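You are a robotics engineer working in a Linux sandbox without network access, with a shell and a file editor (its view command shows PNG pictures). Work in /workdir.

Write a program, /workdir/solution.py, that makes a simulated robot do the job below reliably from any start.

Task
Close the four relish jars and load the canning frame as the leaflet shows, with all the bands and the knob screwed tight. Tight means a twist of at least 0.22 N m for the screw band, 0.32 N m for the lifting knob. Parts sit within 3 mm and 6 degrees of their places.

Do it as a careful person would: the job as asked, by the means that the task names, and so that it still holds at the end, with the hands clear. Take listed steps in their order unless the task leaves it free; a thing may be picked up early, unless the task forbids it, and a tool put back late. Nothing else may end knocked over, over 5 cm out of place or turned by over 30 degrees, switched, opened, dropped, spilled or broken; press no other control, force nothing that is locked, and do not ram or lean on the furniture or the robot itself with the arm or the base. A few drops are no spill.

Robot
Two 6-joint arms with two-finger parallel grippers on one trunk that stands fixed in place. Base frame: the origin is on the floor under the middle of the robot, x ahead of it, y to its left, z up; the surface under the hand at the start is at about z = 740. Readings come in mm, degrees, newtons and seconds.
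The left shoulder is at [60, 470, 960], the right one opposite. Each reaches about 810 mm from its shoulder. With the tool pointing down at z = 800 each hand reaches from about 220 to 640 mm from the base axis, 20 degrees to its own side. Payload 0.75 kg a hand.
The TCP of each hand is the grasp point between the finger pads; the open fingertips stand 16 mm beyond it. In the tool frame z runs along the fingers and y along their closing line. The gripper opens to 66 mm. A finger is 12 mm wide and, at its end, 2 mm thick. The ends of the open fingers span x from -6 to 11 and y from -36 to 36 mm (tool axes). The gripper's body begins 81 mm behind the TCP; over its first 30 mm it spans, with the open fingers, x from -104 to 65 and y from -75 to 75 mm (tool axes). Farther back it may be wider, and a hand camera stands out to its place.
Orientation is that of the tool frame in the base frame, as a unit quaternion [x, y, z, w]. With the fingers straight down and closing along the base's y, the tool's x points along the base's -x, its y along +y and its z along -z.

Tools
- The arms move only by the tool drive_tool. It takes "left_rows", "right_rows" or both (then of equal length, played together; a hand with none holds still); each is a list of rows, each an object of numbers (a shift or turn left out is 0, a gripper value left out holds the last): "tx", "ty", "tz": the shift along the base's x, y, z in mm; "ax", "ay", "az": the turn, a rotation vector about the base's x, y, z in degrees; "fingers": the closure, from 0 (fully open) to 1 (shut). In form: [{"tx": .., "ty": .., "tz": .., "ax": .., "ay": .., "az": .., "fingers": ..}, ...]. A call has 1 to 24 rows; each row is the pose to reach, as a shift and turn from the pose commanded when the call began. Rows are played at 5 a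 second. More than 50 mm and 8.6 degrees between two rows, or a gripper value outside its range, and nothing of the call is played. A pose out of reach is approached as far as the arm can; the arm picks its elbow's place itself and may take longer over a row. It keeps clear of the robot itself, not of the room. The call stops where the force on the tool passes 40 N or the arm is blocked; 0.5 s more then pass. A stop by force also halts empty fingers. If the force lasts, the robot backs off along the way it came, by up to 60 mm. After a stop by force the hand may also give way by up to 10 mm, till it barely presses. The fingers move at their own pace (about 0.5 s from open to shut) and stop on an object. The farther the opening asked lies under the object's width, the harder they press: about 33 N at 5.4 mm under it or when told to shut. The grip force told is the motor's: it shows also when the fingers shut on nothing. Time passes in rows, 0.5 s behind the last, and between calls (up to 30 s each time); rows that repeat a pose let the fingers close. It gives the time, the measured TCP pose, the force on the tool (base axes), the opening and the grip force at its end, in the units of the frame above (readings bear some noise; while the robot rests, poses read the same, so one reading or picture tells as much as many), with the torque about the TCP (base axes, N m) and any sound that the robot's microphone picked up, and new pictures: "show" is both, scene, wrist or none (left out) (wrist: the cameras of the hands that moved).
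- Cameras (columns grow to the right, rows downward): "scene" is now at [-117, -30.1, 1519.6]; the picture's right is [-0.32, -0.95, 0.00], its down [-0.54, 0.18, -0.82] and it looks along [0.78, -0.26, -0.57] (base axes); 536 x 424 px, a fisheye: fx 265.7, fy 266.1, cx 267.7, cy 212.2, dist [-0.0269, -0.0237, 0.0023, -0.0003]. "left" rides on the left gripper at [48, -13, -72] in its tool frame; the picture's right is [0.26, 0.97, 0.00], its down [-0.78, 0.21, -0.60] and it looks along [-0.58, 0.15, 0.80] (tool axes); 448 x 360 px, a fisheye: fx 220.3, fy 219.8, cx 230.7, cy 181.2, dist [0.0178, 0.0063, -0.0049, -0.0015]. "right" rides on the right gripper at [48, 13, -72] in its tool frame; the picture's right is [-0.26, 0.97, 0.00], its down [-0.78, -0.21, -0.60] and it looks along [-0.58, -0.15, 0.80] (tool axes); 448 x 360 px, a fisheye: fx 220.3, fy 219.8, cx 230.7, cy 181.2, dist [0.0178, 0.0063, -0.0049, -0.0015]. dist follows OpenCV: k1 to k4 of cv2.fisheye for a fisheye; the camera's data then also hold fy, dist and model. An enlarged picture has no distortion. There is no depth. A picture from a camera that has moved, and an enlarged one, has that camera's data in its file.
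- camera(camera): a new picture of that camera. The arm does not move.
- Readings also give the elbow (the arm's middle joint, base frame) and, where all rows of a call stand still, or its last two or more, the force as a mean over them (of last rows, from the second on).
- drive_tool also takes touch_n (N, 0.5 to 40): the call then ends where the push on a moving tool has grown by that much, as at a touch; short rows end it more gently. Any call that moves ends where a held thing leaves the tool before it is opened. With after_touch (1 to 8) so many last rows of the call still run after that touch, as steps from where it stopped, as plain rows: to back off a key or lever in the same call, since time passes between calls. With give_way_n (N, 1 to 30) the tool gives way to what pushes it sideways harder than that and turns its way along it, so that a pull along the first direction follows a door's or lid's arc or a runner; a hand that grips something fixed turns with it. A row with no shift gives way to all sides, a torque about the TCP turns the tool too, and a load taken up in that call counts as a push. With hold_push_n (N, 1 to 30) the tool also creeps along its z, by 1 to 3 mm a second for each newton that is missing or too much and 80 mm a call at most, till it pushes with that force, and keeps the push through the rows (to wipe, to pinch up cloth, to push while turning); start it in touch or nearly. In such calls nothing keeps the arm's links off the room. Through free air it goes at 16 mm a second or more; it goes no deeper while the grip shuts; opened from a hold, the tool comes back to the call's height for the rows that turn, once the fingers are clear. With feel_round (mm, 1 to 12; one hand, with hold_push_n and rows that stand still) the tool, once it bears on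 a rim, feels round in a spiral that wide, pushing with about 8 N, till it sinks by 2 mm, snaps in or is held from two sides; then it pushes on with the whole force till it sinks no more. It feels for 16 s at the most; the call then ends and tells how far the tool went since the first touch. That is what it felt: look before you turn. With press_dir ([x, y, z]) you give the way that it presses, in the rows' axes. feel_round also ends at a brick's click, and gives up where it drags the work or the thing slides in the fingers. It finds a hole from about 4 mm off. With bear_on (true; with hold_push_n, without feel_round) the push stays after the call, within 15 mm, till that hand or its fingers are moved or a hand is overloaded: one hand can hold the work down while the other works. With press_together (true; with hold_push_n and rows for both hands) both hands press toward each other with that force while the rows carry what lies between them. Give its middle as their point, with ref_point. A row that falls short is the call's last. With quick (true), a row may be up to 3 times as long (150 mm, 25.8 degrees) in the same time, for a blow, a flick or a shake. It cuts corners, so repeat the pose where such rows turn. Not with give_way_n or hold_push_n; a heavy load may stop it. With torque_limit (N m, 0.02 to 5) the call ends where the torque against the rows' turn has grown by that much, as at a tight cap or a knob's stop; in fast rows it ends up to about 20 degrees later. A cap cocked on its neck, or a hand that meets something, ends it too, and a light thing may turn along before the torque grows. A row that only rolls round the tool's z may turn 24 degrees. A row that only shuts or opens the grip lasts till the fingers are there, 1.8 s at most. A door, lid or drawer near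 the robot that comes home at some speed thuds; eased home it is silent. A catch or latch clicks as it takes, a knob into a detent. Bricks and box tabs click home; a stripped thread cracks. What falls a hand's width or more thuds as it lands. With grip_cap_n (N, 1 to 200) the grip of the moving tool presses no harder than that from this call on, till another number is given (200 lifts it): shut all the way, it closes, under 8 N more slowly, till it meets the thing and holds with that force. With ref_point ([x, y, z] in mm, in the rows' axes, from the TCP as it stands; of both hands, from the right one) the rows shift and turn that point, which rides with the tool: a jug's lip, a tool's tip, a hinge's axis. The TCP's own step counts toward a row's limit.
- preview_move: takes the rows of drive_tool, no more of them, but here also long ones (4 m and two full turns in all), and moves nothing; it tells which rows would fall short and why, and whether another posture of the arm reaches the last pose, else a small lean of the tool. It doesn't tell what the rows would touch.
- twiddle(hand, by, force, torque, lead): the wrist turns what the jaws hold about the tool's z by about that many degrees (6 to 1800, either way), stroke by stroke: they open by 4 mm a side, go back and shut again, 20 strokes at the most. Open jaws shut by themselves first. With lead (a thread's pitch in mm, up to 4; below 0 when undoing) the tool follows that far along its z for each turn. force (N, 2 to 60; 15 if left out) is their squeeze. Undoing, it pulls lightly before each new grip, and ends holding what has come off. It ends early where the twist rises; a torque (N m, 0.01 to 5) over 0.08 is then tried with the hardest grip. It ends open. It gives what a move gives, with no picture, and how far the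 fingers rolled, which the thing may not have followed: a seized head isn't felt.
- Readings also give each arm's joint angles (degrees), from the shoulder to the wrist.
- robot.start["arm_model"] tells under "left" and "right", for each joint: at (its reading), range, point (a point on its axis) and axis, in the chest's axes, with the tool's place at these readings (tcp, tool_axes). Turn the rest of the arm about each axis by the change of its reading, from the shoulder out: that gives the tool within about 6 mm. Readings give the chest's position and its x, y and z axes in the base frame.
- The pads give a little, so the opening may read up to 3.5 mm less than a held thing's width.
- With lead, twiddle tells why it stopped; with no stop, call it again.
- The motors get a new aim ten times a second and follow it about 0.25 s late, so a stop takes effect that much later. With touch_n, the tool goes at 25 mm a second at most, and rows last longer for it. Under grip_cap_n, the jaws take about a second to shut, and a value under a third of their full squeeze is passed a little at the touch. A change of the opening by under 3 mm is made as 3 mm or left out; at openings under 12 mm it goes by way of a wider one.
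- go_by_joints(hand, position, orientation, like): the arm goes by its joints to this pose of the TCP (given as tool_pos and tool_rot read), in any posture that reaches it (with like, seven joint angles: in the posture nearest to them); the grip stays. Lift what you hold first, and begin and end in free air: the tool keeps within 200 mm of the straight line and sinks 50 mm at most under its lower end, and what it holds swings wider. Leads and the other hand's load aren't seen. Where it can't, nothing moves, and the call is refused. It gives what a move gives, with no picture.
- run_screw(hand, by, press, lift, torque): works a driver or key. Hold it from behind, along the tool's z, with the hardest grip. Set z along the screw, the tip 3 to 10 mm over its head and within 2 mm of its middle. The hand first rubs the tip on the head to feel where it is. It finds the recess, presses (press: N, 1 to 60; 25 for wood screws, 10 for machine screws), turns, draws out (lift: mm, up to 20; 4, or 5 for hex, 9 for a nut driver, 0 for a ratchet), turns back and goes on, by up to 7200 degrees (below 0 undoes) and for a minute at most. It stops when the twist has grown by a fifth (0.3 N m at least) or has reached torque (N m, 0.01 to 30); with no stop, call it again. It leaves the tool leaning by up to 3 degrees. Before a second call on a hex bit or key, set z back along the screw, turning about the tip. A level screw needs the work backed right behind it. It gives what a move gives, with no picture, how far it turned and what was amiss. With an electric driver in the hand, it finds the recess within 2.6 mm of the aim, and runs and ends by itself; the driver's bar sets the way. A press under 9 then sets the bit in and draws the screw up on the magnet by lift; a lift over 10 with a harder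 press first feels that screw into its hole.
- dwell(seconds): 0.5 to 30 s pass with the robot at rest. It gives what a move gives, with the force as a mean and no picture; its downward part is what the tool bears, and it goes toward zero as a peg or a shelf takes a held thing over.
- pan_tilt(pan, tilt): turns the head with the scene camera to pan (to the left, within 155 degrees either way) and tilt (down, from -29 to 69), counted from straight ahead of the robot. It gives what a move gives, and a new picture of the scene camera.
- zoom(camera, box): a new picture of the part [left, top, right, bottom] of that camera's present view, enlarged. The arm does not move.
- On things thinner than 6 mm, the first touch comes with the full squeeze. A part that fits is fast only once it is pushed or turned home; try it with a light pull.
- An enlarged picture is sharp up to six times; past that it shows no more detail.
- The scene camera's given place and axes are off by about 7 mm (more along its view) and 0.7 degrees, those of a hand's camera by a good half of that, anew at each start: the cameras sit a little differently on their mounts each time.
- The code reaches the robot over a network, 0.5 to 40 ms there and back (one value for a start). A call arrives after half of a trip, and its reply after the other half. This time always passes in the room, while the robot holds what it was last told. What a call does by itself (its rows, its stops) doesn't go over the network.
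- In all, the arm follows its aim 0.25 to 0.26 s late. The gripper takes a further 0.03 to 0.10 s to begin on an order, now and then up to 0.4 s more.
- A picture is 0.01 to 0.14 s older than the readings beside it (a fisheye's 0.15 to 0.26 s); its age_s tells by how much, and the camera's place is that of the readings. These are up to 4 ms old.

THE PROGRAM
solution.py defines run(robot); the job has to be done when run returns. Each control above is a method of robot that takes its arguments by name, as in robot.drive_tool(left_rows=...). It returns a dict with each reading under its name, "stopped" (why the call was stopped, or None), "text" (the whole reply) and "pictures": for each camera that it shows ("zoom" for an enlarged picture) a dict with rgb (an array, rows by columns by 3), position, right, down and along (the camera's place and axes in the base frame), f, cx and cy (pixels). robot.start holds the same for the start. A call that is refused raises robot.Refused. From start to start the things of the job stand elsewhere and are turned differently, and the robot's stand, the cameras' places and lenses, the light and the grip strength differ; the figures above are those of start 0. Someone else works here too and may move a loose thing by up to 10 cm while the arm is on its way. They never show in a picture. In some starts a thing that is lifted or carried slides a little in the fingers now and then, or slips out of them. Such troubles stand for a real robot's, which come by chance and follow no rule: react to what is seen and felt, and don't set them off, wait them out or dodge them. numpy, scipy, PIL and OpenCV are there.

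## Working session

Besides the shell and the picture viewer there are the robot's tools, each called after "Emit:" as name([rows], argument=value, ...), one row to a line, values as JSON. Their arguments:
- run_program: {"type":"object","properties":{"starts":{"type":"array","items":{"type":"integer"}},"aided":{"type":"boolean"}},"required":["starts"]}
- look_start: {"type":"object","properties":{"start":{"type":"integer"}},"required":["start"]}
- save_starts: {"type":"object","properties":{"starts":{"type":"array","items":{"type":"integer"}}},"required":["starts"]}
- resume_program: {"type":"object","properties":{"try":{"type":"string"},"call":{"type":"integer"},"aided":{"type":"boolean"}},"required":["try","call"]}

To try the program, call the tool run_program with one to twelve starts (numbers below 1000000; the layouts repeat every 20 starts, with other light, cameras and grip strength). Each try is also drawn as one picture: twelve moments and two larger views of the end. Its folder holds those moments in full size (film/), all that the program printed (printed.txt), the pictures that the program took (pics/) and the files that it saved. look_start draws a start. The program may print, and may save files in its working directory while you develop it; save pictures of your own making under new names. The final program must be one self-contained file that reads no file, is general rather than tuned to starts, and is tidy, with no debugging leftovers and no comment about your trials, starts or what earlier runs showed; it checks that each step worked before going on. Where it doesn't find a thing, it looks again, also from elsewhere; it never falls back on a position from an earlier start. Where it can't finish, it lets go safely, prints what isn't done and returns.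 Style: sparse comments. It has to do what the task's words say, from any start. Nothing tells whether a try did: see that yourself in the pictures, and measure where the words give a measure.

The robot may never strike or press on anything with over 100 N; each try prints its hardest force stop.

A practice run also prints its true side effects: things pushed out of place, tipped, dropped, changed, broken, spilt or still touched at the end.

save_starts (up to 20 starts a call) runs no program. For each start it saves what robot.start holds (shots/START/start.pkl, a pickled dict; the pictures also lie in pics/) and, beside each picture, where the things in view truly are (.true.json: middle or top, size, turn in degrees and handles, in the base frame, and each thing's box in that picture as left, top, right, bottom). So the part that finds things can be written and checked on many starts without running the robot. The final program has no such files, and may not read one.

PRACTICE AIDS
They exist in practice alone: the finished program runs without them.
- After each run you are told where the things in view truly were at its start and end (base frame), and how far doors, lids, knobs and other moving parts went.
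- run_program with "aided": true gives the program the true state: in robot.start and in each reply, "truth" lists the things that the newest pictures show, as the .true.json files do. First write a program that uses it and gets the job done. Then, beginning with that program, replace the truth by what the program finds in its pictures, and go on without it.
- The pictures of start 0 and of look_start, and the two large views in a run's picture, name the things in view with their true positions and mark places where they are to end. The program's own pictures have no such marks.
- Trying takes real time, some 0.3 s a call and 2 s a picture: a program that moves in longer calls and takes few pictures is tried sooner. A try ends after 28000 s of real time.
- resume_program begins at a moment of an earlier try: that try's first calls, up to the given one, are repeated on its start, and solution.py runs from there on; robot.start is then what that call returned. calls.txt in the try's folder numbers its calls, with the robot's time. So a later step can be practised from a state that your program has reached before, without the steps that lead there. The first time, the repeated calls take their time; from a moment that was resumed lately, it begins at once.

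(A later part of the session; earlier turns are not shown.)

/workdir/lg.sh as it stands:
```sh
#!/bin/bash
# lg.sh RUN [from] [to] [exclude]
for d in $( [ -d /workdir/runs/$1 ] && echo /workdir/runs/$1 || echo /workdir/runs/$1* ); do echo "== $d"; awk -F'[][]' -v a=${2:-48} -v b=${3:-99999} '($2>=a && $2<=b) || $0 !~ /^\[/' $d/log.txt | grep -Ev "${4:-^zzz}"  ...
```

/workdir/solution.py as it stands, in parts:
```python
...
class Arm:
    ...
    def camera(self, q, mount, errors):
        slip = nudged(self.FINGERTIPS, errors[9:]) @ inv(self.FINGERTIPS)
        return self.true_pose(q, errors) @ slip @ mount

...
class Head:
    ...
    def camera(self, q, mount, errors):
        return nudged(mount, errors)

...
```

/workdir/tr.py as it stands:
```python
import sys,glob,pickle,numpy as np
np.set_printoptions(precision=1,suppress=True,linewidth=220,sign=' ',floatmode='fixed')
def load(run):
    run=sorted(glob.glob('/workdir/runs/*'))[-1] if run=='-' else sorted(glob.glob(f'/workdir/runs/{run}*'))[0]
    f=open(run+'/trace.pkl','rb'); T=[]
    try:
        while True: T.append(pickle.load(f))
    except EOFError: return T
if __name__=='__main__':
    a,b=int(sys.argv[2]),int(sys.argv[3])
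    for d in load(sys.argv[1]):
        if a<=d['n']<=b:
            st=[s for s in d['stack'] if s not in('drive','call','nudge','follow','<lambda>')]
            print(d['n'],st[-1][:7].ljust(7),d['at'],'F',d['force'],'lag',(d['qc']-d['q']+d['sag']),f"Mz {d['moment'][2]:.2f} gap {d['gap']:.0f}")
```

```bash
cd /workdir; ./lg.sh 068_start38 190 225 'JUDGE|CHECK|STOP|TEXT|dragged' | cut -c1-170; ./lg.sh 068_start17 205 235 'JUDGE|CHECK|STOP|TEXT|dragged' | cut -c1-170; python tr.py 068_start38 203 207 | cut -c1-150; python tr.py 068_start17 216 220 | cut -c1-150; for r in runs/068*; do grep JUDGE $r/log.txt | tail -1 | cut -c1-260; done
```

```text
== /workdir/runs/068_start38
[194] m jar 0.80 [0.1 1.1 1.3 -0.4] err [-11. 7.9 0.8] tilt 1/0
[194] sits jar [1.8 -0.8 -0.6] [-0. -0.6]
[194] fetch jar [547.3 402.5 740. ] left True G(-15,0,0,0)
[196] m jar 0.87 [-0.8 -0.1 0.8 -0.4] err [-12.3 8.2 0.3]
[198] m jar 0.84 [0.1 0.4 0.9 -1.1] err [-12.3 8.6 0.4]
[202] at grasp jar G(-15,0,0,0) [-1.8 -0.5 0. ] [-0.4 0. 0.7]
[205] grip jar 0.78 [0.5 0.8 1.5 -0. ] err [-12.4 7.7 2.2] tilt 1/1 [0.9 1. 58.5]
[205] grip jar 0.78 [0.5 0.8 1.5 0. ] err [-12.4 7.7 2.2] tilt 1/1 [0.9 1. 58.5]
[206] TROUBLE stopped in row 4 (left hand): the held thing left the tool; the commanded pose is now the md one ['place_jar', 'bring', 'sight_from', 'travel', 'follow', 'd
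[214] stock [1, 3, 4, 1, 4, 1, 4, 1]
[214] drag [542.2 243.1 740. ] [-30. 90. 0.] left G(-30,0,0,0) [array([-30., 90., 0.])]
[217] m base 0.89 [-0.9 0.8 1.5 0.2] err [-10.8 7.9 1.5] yaw 1.2
[219] m base 0.89 [-0.5 0.3 0.5 0. ] err [-11.4 8.2 0.5] yaw 1.2
[224] at grasp base G(-30,0,0,0) [-0. -0.2 -0.4] [-0.1 -0.3 1.4]
== /workdir/runs/068_start17
[205] m jar 0.90 [-0.6 1. 1.6 -0.4] err [-1.8 9.2 1.1] tilt 1/0
[205] sits jar [-1.1 1.5 -0.5] [0.1 -0.5]
[205] fetch jar [573.3 340.6 740. ] left True G(-15,0,0,0)
[207] m jar 0.86 [-0.6 0.8 0.4 2.9] err [-3.2 10.2 -0.1]
[209] m jar 0.87 [0.1 -0.2 0.9 -0. ] err [-3.2 10. 0.4]
[215] at grasp jar G(-15,0,0,0) [-0.5 0.7 -1.5] [-1.8 1.1 0.4]
[218] grip jar 0.83 [0.4 0.4 2. 0. ] err [-2.9 9.8 2.1] tilt 1/1 [1.9 0.5 56.5]
[218] grip jar 0.83 [0.4 0.4 2. 0. ] err [-2.9 9.8 2.1] tilt 1/1 [1.9 0.5 56.5]
[219] TROUBLE stopped in row 8 (left hand): the held thing left the tool; the commanded pose is now the md one ['place_jar', 'bring', 'sight_from', 'travel', 'follow', 'd
[227] stock [1, 3, 4, 1, 4, 1, 4, 1]
[227] drag [561.3 199.5 740. ] [-50. 130. 0.] left G(-30,10,0,0) [array([30, 0, 0]), array([-50., 130., 0.])]
[230] m base 0.90 [-0.6 0.2 1.4 0. ] err [-2.7 9.8 1.4] yaw 0.4
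[232] m base 0.88 [-0.1 -0.1 1.1 0.1] err [-2.9 9.8 1.1] yaw 0.5
203 set_fin [ 547.2  401.5  784.3] F [-3.5 -0.1 -0.5] lag [ 0.0  0.2 -0.1 -0.0 -0.2 -0.0] Mz -0.04 gap 54
204 move    [ 545.2  401.6  807.2] F [ 1.0 -0.2 -5.0] lag [ 0.0 -1.7 -0.4 -0.1  0.1  0.1] Mz 0.01 gap 54
206 travel  [ 539.2  356.3  835.2] F [-0.5 -0.1 -2.2] lag [ 0.0  1.4  0.4  0.0  0.0  0.0] Mz 0.00 gap 0
216 set_fin [ 574.0  339.6  782.6] F [-3.4  0.7 -0.4] lag [ 0.0  0.0  0.3 -0.0 -0.2  0.1] Mz 0.01 gap 55
217 move    [ 572.8  339.8  804.1] F [ 0.3  0.0 -4.4] lag [-0.0 -2.0 -0.1 -0.0  0.1  0.1] Mz 0.01 gap 55
219 travel  [ 541.3  208.6  886.5] F [ 5.1 -2.5  1.2] lag [ 0.0  1.5  0.4  0.0  0.0  0.0] Mz 0.05 gap 0
[826] JUDGE jars/base 3.0 2.2 2.8 | jars/plate 2.4 1.4 1.8 | plate 1.0 z771.0 t0 y0
[1738] JUDGE jars/base 0.6 0.9 0.9 1.5 | jars/plate 0.9 0.9 0.6 0.6 | plate 1.0 z771.0 t0 y0 | cross 1.0 z839.0 t0 y0 | ring 0.0/z820.0/t0 0.0/z820.0/t0 1.0/z820.0/t0 0.0/z820.0/t0 | lid 1.4/z822.0/t0 0.0/z822.0/t0 1.0/z822.0/t0 1.0/z822.0/t0 | band 0.0/z821.0
[1708] JUDGE jars/base 1.5 0.5 1.5 0.5 | jars/plate 1.5 0.5 1.5 0.5 | plate 0.0 z771.0 t0 y0 | cross 1.0 z839.0 t0 y0 | ring 0.0/z820.0/t0 0.0/z820.0/t0 1.0/z820.0/t0 0.0/z820.0/t0 | lid 1.0/z822.0/t0 0.0/z822.0/t0 1.0/z822.0/t0 0.0/z822.0/t0 | band 0.0/z821.0
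[1751] JUDGE jars/base 1.6 2.0 1.6 0.6 | jars/plate 1.5 1.4 1.7 1.5 | plate 1.0 z771.0 t0 y0 | cross 1.0 z839.0 t0 y0 | ring 0.0/z820.0/t0 0.0/z820.0/t0 0.0/z820.0/t0 1.0/z820.0/t0 | lid 0.0/z822.0/t0 0.0/z822.0/t0 1.0/z822.0/t0 1.0/z822.0/t0 | band 0.0/z821.0
[1915] JUDGE jars/base 0.4 0.8 1.3 0.8 | jars/plate 1.2 0.3 1.5 0.3 | plate 0.0 z771.0 t0 y-1 | cross 1.4 z839.0 t0 y0 | ring 0.0/z820.0/t0 1.0/z820.0/t0 1.0/z820.0/t0 0.0/z820.0/t0 | lid 1.0/z822.0/t0 1.0/z822.0/t0 1.0/z822.0/t0 0.0/z822.0/t0 | band 0.0/z821.
[2059] JUDGE jars/base 0.7 1.8 0.5 1.4 | jars/plate 0.7 1.8 0.5 1.4 | plate 0.0 z771.0 t0 y0 | cross 1.0 z839.0 t0 y0 | ring 0.0/z820.0/t0 0.0/z820.0/t0 0.0/z820.0/t0 0.0/z820.0/t0 | lid 0.0/z822.0/t0 0.0/z822.0/t0 1.0/z822.0/t0 1.0/z822.0/t0 | band 0.0/z821.0
[1693] JUDGE jars/base 0.8 1.6 1.3 1.6 | jars/plate 1.8 1.1 1.2 1.1 | plate 0.0 z771.0 t0 y-1 | cross 1.4 z839.0 t0 y0 | ring 0.0/z820.0/t0 0.0/z820.0/t0 0.0/z820.0/t0 0.0/z820.0/t0 | lid 0.0/z822.0/t0 0.0/z822.0/t0 0.0/z822.0/t0 0.0/z822.0/t0 | band 0.0/z821.
[1834] JUDGE jars/base 0.3 1.1 0.3 2.1 | jars/plate 1.3 0.7 0.7 1.1 | plate 1.0 z771.0 t0 y0 | cross 1.0 z839.0 t0 y0 | ring 0.0/z820.0/t0 0.0/z820.0/t0 0.0/z820.0/t0 0.0/z820.0/t0 | lid 0.0/z822.0/t0 0.0/z822.0/t0 1.0/z822.0/t0 0.0/z822.0/t0 | band 0.0/z821.0
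[1694] JUDGE jars/base 0.9 0.2 1.1 1.2 | jars/plate 1.5 0.9 1.4 1.6 | plate 1.0 z771.0 t0 y0 | cross 0.0 z839.0 t0 y0 | ring 1.0/z820.0/t0 1.0/z820.0/t0 0.0/z820.0/t0 | lid 0.0/z822.0/t0 1.0/z822.0/t0 1.0/z822.0/t0 1.0/z822.0/t0 | band 0.0/z821.0/t0/a-143 0.0/
[1733] JUDGE jars/base 0.4 0.4 1.0 0.8 | jars/plate 2.2 2.2 1.0 0.0 | plate 1.0 z771.0 t0 y-1 | cross 0.0 z839.0 t0 y0 | ring 1.0/z820.0/t0 0.0/z820.0/t0 1.0/z820.0/t0 0.0/z820.0/t0 | lid 0.0/z822.0/t0 1.0/z822.0/t0 0.0/z822.0/t0 0.0/z822.0/t0 | band 0.0/z821.
[861] JUDGE jars/base 0.9 1.9 1.4 | jars/plate 2.0 1.0 0.8 | plate 1.0 z771.0 t0 y-1 | ring 1.4/z820.0/t0
[1809] JUDGE jars/base 1.1 1.8 0.5 1.5 | jars/plate 1.1 1.8 0.5 1.5 | plate 0.0 z771.0 t0 y0 | cross 1.0 z839.0 t0 y-1 | ring 1.0/z820.0/t0 0.0/z820.0/t0 1.0/z820.0/t0 1.0/z820.0/t0 | lid 1.0/z822.0/t0 1.0/z822.0/t0 1.0/z822.0/t0 1.0/z822.0/t0 | band 0.0/z821.
```

```bash
cd /workdir; ls runs/068_start38/pics | awk -F_ '$1>=206 && $1<=216' | grep png | tr '\n' ' '; ls runs/068_start17/pics | awk -F_ '$1>=219 && $1<=229' | grep png | tr '\n' ' '; python - <<'E'
import cv2,glob,numpy as np
def pick(run,a,b): return [f for f in sorted(glob.glob(f'runs/{run}/pics/*.png')) if a<=int(f.split('/')[-1].split('_')[0])<=b]
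rows=[]
for run,a,b in (('068_start38',207,214),('068_start17',220,227)):
    F=pick(run,a,b)[:2]; print(F)
    rows.append(np.hstack([cv2.resize(cv2.imread(f),(430,430)) for f in F]))
cv2.imwrite('tmp/a.png',np.vstack(rows))
E
```

```text
[]Traceback (most recent call last):
  File "<stdin>", line 6, in <module>
    return _nx.concatenate(arrs, 1, dtype=dtype, casting=casting)
           ~~~~~~~~~~~~~~~^^^^^^^^^^^^^^^^^^^^^^^^^^^^^^^^^^^^^^^
ValueError: need at least one array to concatenate
```

View /workdir/tmp/a.png

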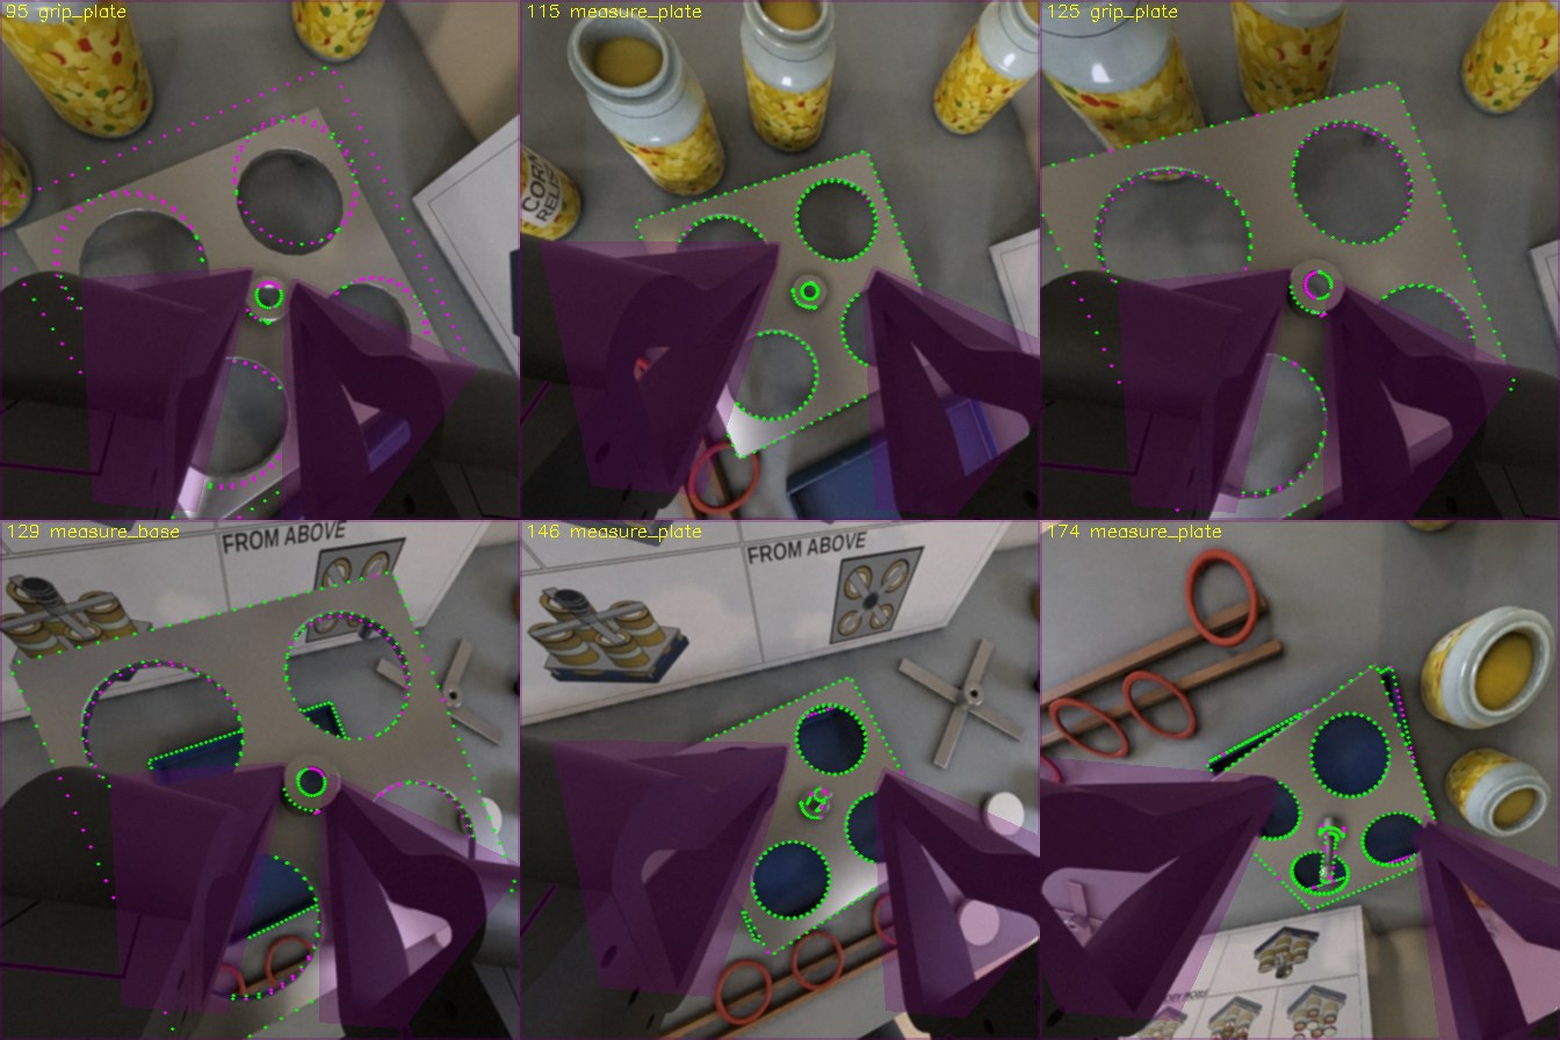

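```bash
cd /workdir; ls runs/068_start38/pics | grep png | head -70 | tr '\n' ' '; echo; ls runs/068_start38/pics | wc -l; ls runs/068_start38/film; sed -n 205,216p runs/068_start38/calls.txt; grep -c . runs/068_start38/calls.txt; head -206 runs/068_start38/calls.txt | grep -c -E "zoom|camera|pan_tilt";  head -219 runs/068_start17/calls.txt | grep -c -E "zoom|camera|pan_tilt"
```

```text
000_left.png 000_right.png 000_scene.png 004_scene.png 005_zoom.png 006_zoom.png 007_zoom.png 008_zoom.png 009_zoom.png 013_right.png 015_right.png 016_zoom.png 019_right.png 021_right.png 022_zoom.png 025_right.png 027_right.png 028_zoom.png 035_left.png 038_left.png 039_zoom.png 041_left.png 044_left.png 045_zoom.png 047_left.png 050_left.png 051_zoom.png 056_zoom.png 057_zoom.png 058_zoom.png 059_zoom.png 082_zoom.png 084_zoom.png 093_zoom.png 110_zoom.png 111_zoom.png 112_zoom.png 113_zoom.png 117_zoom.png 119_zoom.png 127_zoom.png 131_zoom.png 132_zoom.png 134_zoom.png 157_zoom.png 160_zoom.png 163_zoom.png 179_zoom.png 181_zoom.png 183_zoom.png 193_zoom.png 195_zoom.png 196_zoom.png 198_zoom.png 221_zoom.png 224_zoom.png 226_zoom.png 233_zoom.png 239_zoom.png 240_zoom.png 241_zoom.png 242_zoom.png 246_zoom.png 248_zoom.png 261_zoom.png 263_zoom.png 265_zoom.png 274_zoom.png 291_zoom.png 293_zoom.png 
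510
00_0s.png
01_60s.png
02_85s.png
03_138s.png
04_202s.png
05_282s.png
06_357s.png
07_492s.png
08_685s.png
09_896s.png
10_995s.png
11_1128s.png
205 307.6 s zoom
206 309.1 s drive_tool
207 309.8 s go_by_joints
208 311.1 s drive_tool
209 313.3 s drive_tool
210 315.4 s go_by_joints
211 315.4 s zoom
212 315.4 s zoom
213 315.5 s zoom
214 315.5 s zoom
215 322.2 s go_by_joints
216 324.3 s drive_tool
861
55
58
```

```bash
cd /workdir; cat > pic.py <<'E'
"""pic.py cols size RUN:call ... -> tmp/a.png"""
import sys,cv2,glob,numpy as np
cols,size=int(sys.argv[1]),int(sys.argv[2]); ims=[]
for a in sys.argv[3:]:
    run,n=a.split(':'); n=int(n)
    C=[int(l.split()[0]) for l in open(f'runs/{run}/calls.txt') if l.split()[-1] in('zoom','camera','pan_tilt')]
    F=sorted((f for f in glob.glob(f'runs/{run}/pics/*.png') if '/000_' not in f),key=lambda f:int(f.split('/')[-1].split('_')[0]))
    C=C[len(C)-len(F):]; k=min(range(len(C)),key=lambda k:abs(C[k]-n)); im=cv2.imread(F[k]); s=size/max(im.shape[:2]); im=cv2.resize(im,None,fx=s,fy=s,interpolation=cv2.INTER_AREA)
    o=np.zeros((size,size,3),np.uint8); o[:im.shape[0],:im.shape[1]]=im[:size,:size]; cv2.putText(o,f'{run[4:]}:{C[k]}',(4,14),0,.5,(0,255,255),1); ims.append(o)
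ims+=[ims[0]*0]*(-len(ims)%cols); cv2.imwrite('tmp/a.png',np.vstack([np.hstack(ims[i:i+cols]) for i in range(0,len(ims),cols)]))
E
python pic.py 3 400 068_start38:211 068_start38:212 068_start38:217 068_start17:224 068_start17:225 068_start17:230
```

```text
(no output)
```

View /workdir/tmp/a.png

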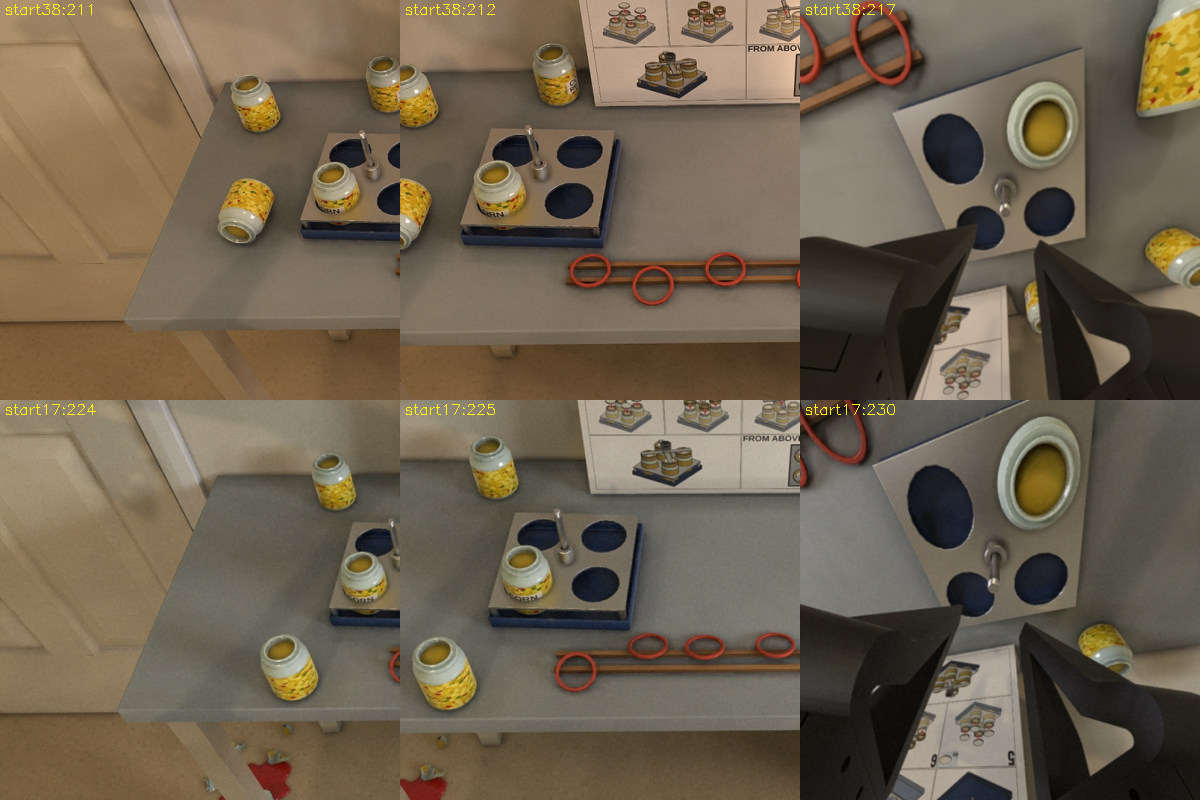

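```bash
cd /workdir; cat > tmp/exp.py <<'E'
import sys
open('solution.py','w').write('''
def run(robot):
    def show(q):
        r=robot.camera(camera='left')
        print(q['clock'],q['stopped'],q.get('sound'),q['left_tool_pos'],q['left_finger_gap'],[(t['centre'],t['yaw'],t['tilt']) for t in r['truth'] if 'relish' in t['name'] and t['centre'][1]>330 and t['centre'][0]<660])
        return q['stopped']
    for rows in %s:
        if show(robot.drive_tool(left_rows=rows)): break
    show(robot.drive_tool(left_rows=[{'tz':0}]*10))
''' % sys.argv[1])
E
python tmp/exp.py "[[{'tx':-12*k} for k in range(1,11)],[{'tx':12*k} for k in range(1,11)]]"
```

```text
(no output)
```

Emit:
resume_program(try="068_start38", call=205, aided=true)

```text
start 38: the program ran to its end; ended at 312 s after 4 calls; force stops 0; side effects: none; picture: runs/069_start38/film.png
truly, at the start (base frame, mm): canning frame base middle [567.0, -32.0, 799.0], turned -87.0 degrees; jar spacer plate middle [580.0, 192.0, 765.0], turned 115.0 degrees; corn relish jar middle [743.0, 244.0, 778.0], turned -1.0 degrees; sealing ring middle [425.0, 165.0, 750.0], turned -90.0 degrees; jar lid middle [406.0, -282.0, 746.0], turned -119.0 degrees; corn relish jar middle [559.0, 394.0, 778.0], turned -73.0 degrees; sealing ring middle [404.0, 92.0, 748.0], turned -95.0 degrees; jar lid middle [400.0, -189.0, 746.0], turned -60.0 degrees; corn relish jar middle [703.0, 435.0, 778.0], turned -170.0 degrees; sealing ring middle [425.0, 9.0, 750.0], turned -90.0 degrees; jar lid middle [529.0, -365.0, 746.0], turned -109.0 degrees; corn relish jar middle [452.0, 395.0, 778.0], turned -117.0 degrees; sealing ring middle [409.0, -95.0, 746.0], turned -80.0 degrees; jar lid middle [549.0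, -516.0, 746.0], turned 84.0 degrees; hold-down cross middle [629.0, -225.0, 749.0], turned -92.0 degrees; screw band middle [501.0, -165.0, 749.0], turned 87.0 degrees
truly, at the end (base frame, mm): canning frame base middle [552.0, 236.0, 799.0], turned -93.0 degrees; jar spacer plate middle [553.0, 235.0, 771.0], turned -2.0 degrees; corn relish jar middle [743.0, 244.0, 778.0], turned -1.0 degrees; sealing ring middle [425.0, 165.0, 750.0], turned -90.0 degrees; jar lid middle [406.0, -282.0, 746.0], turned -119.0 degrees; corn relish jar middle [530.0, 397.0, 778.0], turned -71.0 degrees; jar lid middle [400.0, -189.0, 746.0], turned -60.0 degrees; corn relish jar middle [703.0, 435.0, 778.0], turned -170.0 degrees; jar lid middle [442.0, -344.0, 746.0], turned -110.0 degrees; corn relish jar middle [515.0, 277.0, 784.0], turned -113.0 degrees; jar lid middle [549.0, -516.0, 746.0], turned 84.0 degrees; hold-down cross middle [629.0, -225.0, 749.0], turned -92.0 degrees; screw band middle [501.0, -165.0, 749.0], turned 87.0 degrees; screw band middle [490.0, -245.0, 749.0], turned 58.0 degrees; screw band middle [639.0, -445.0, 749.0], turned 54.0 degrees; screw band middle [442.0, -467.0, 749.0], turned 99.0 degrees
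309.5 stopped in row 5 (left hand): the held thing left the tool; the commanded pose is now the measured one None [511.2, 392.6, 834.4] 0.0 [([530.0, 397.0, 778.0], -71.0, 0)]
312.0 None None [511.0, 392.6, 834.3] 0.0 [([530.0, 397.0, 778.0], -71.0, 0)]
```

```bash
cd /workdir && ls && wc src/* && cat mk.sh
```

```text
__pycache__
allmock.sh
dbg.py
dev
ed.py
last.sh
lg.sh
mk.sh
pic.py
pics
runs
shots
solution.py
src
start0
tmp
tr.py
  101   308  2545 src/a_geom.py
  225  1735 11667 src/b_shapes.py
  255  1671 13039 src/c_vision.py
  291  1729 14555 src/d_arm.py
  317  1743 15126 src/e_bench.py
  363  2301 18011 src/f_handle.py
  509  2540 22389 src/g_job.py
 2061 12027 97332 total
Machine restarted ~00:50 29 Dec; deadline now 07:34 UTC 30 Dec
Knob: catch at underside z115.4 (118.6 on tip), ~1760deg to seat, grip holds >0.63Nm; eccentric grip drags frame (059 ck s4 1740, end 1744)
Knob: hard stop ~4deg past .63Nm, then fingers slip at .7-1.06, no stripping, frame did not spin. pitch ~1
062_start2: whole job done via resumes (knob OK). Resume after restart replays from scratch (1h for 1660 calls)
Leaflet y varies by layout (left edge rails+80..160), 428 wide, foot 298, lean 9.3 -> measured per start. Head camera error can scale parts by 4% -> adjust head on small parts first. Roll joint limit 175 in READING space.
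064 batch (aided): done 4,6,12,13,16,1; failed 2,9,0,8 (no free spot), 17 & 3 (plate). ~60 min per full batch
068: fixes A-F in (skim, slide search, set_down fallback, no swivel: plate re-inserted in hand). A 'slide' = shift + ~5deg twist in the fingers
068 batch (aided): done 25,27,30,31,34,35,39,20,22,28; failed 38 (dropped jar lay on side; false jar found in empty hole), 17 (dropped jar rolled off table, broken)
#!/bin/bash
# mk.sh "python overrides" [RUN TAG]
cd /workdir
cat src/[a-g]_*.py dev/devlib.py > solution.py
if [ -n "$2" ]; then f=$(ls runs/$2*/ck/$3.pkl); echo "BLOB='$(base64 -w0 $f)'" >> solution.py; python -c "import pickle;print('$f call',pickle.load(open('$f','rb'))['n'])"; fi
if [ -f "dev/$1.py" ]; then cat dev/$1.py >> solution.py; else echo "$1" >> solution.py; fi
python -m py_compile solution.py
```

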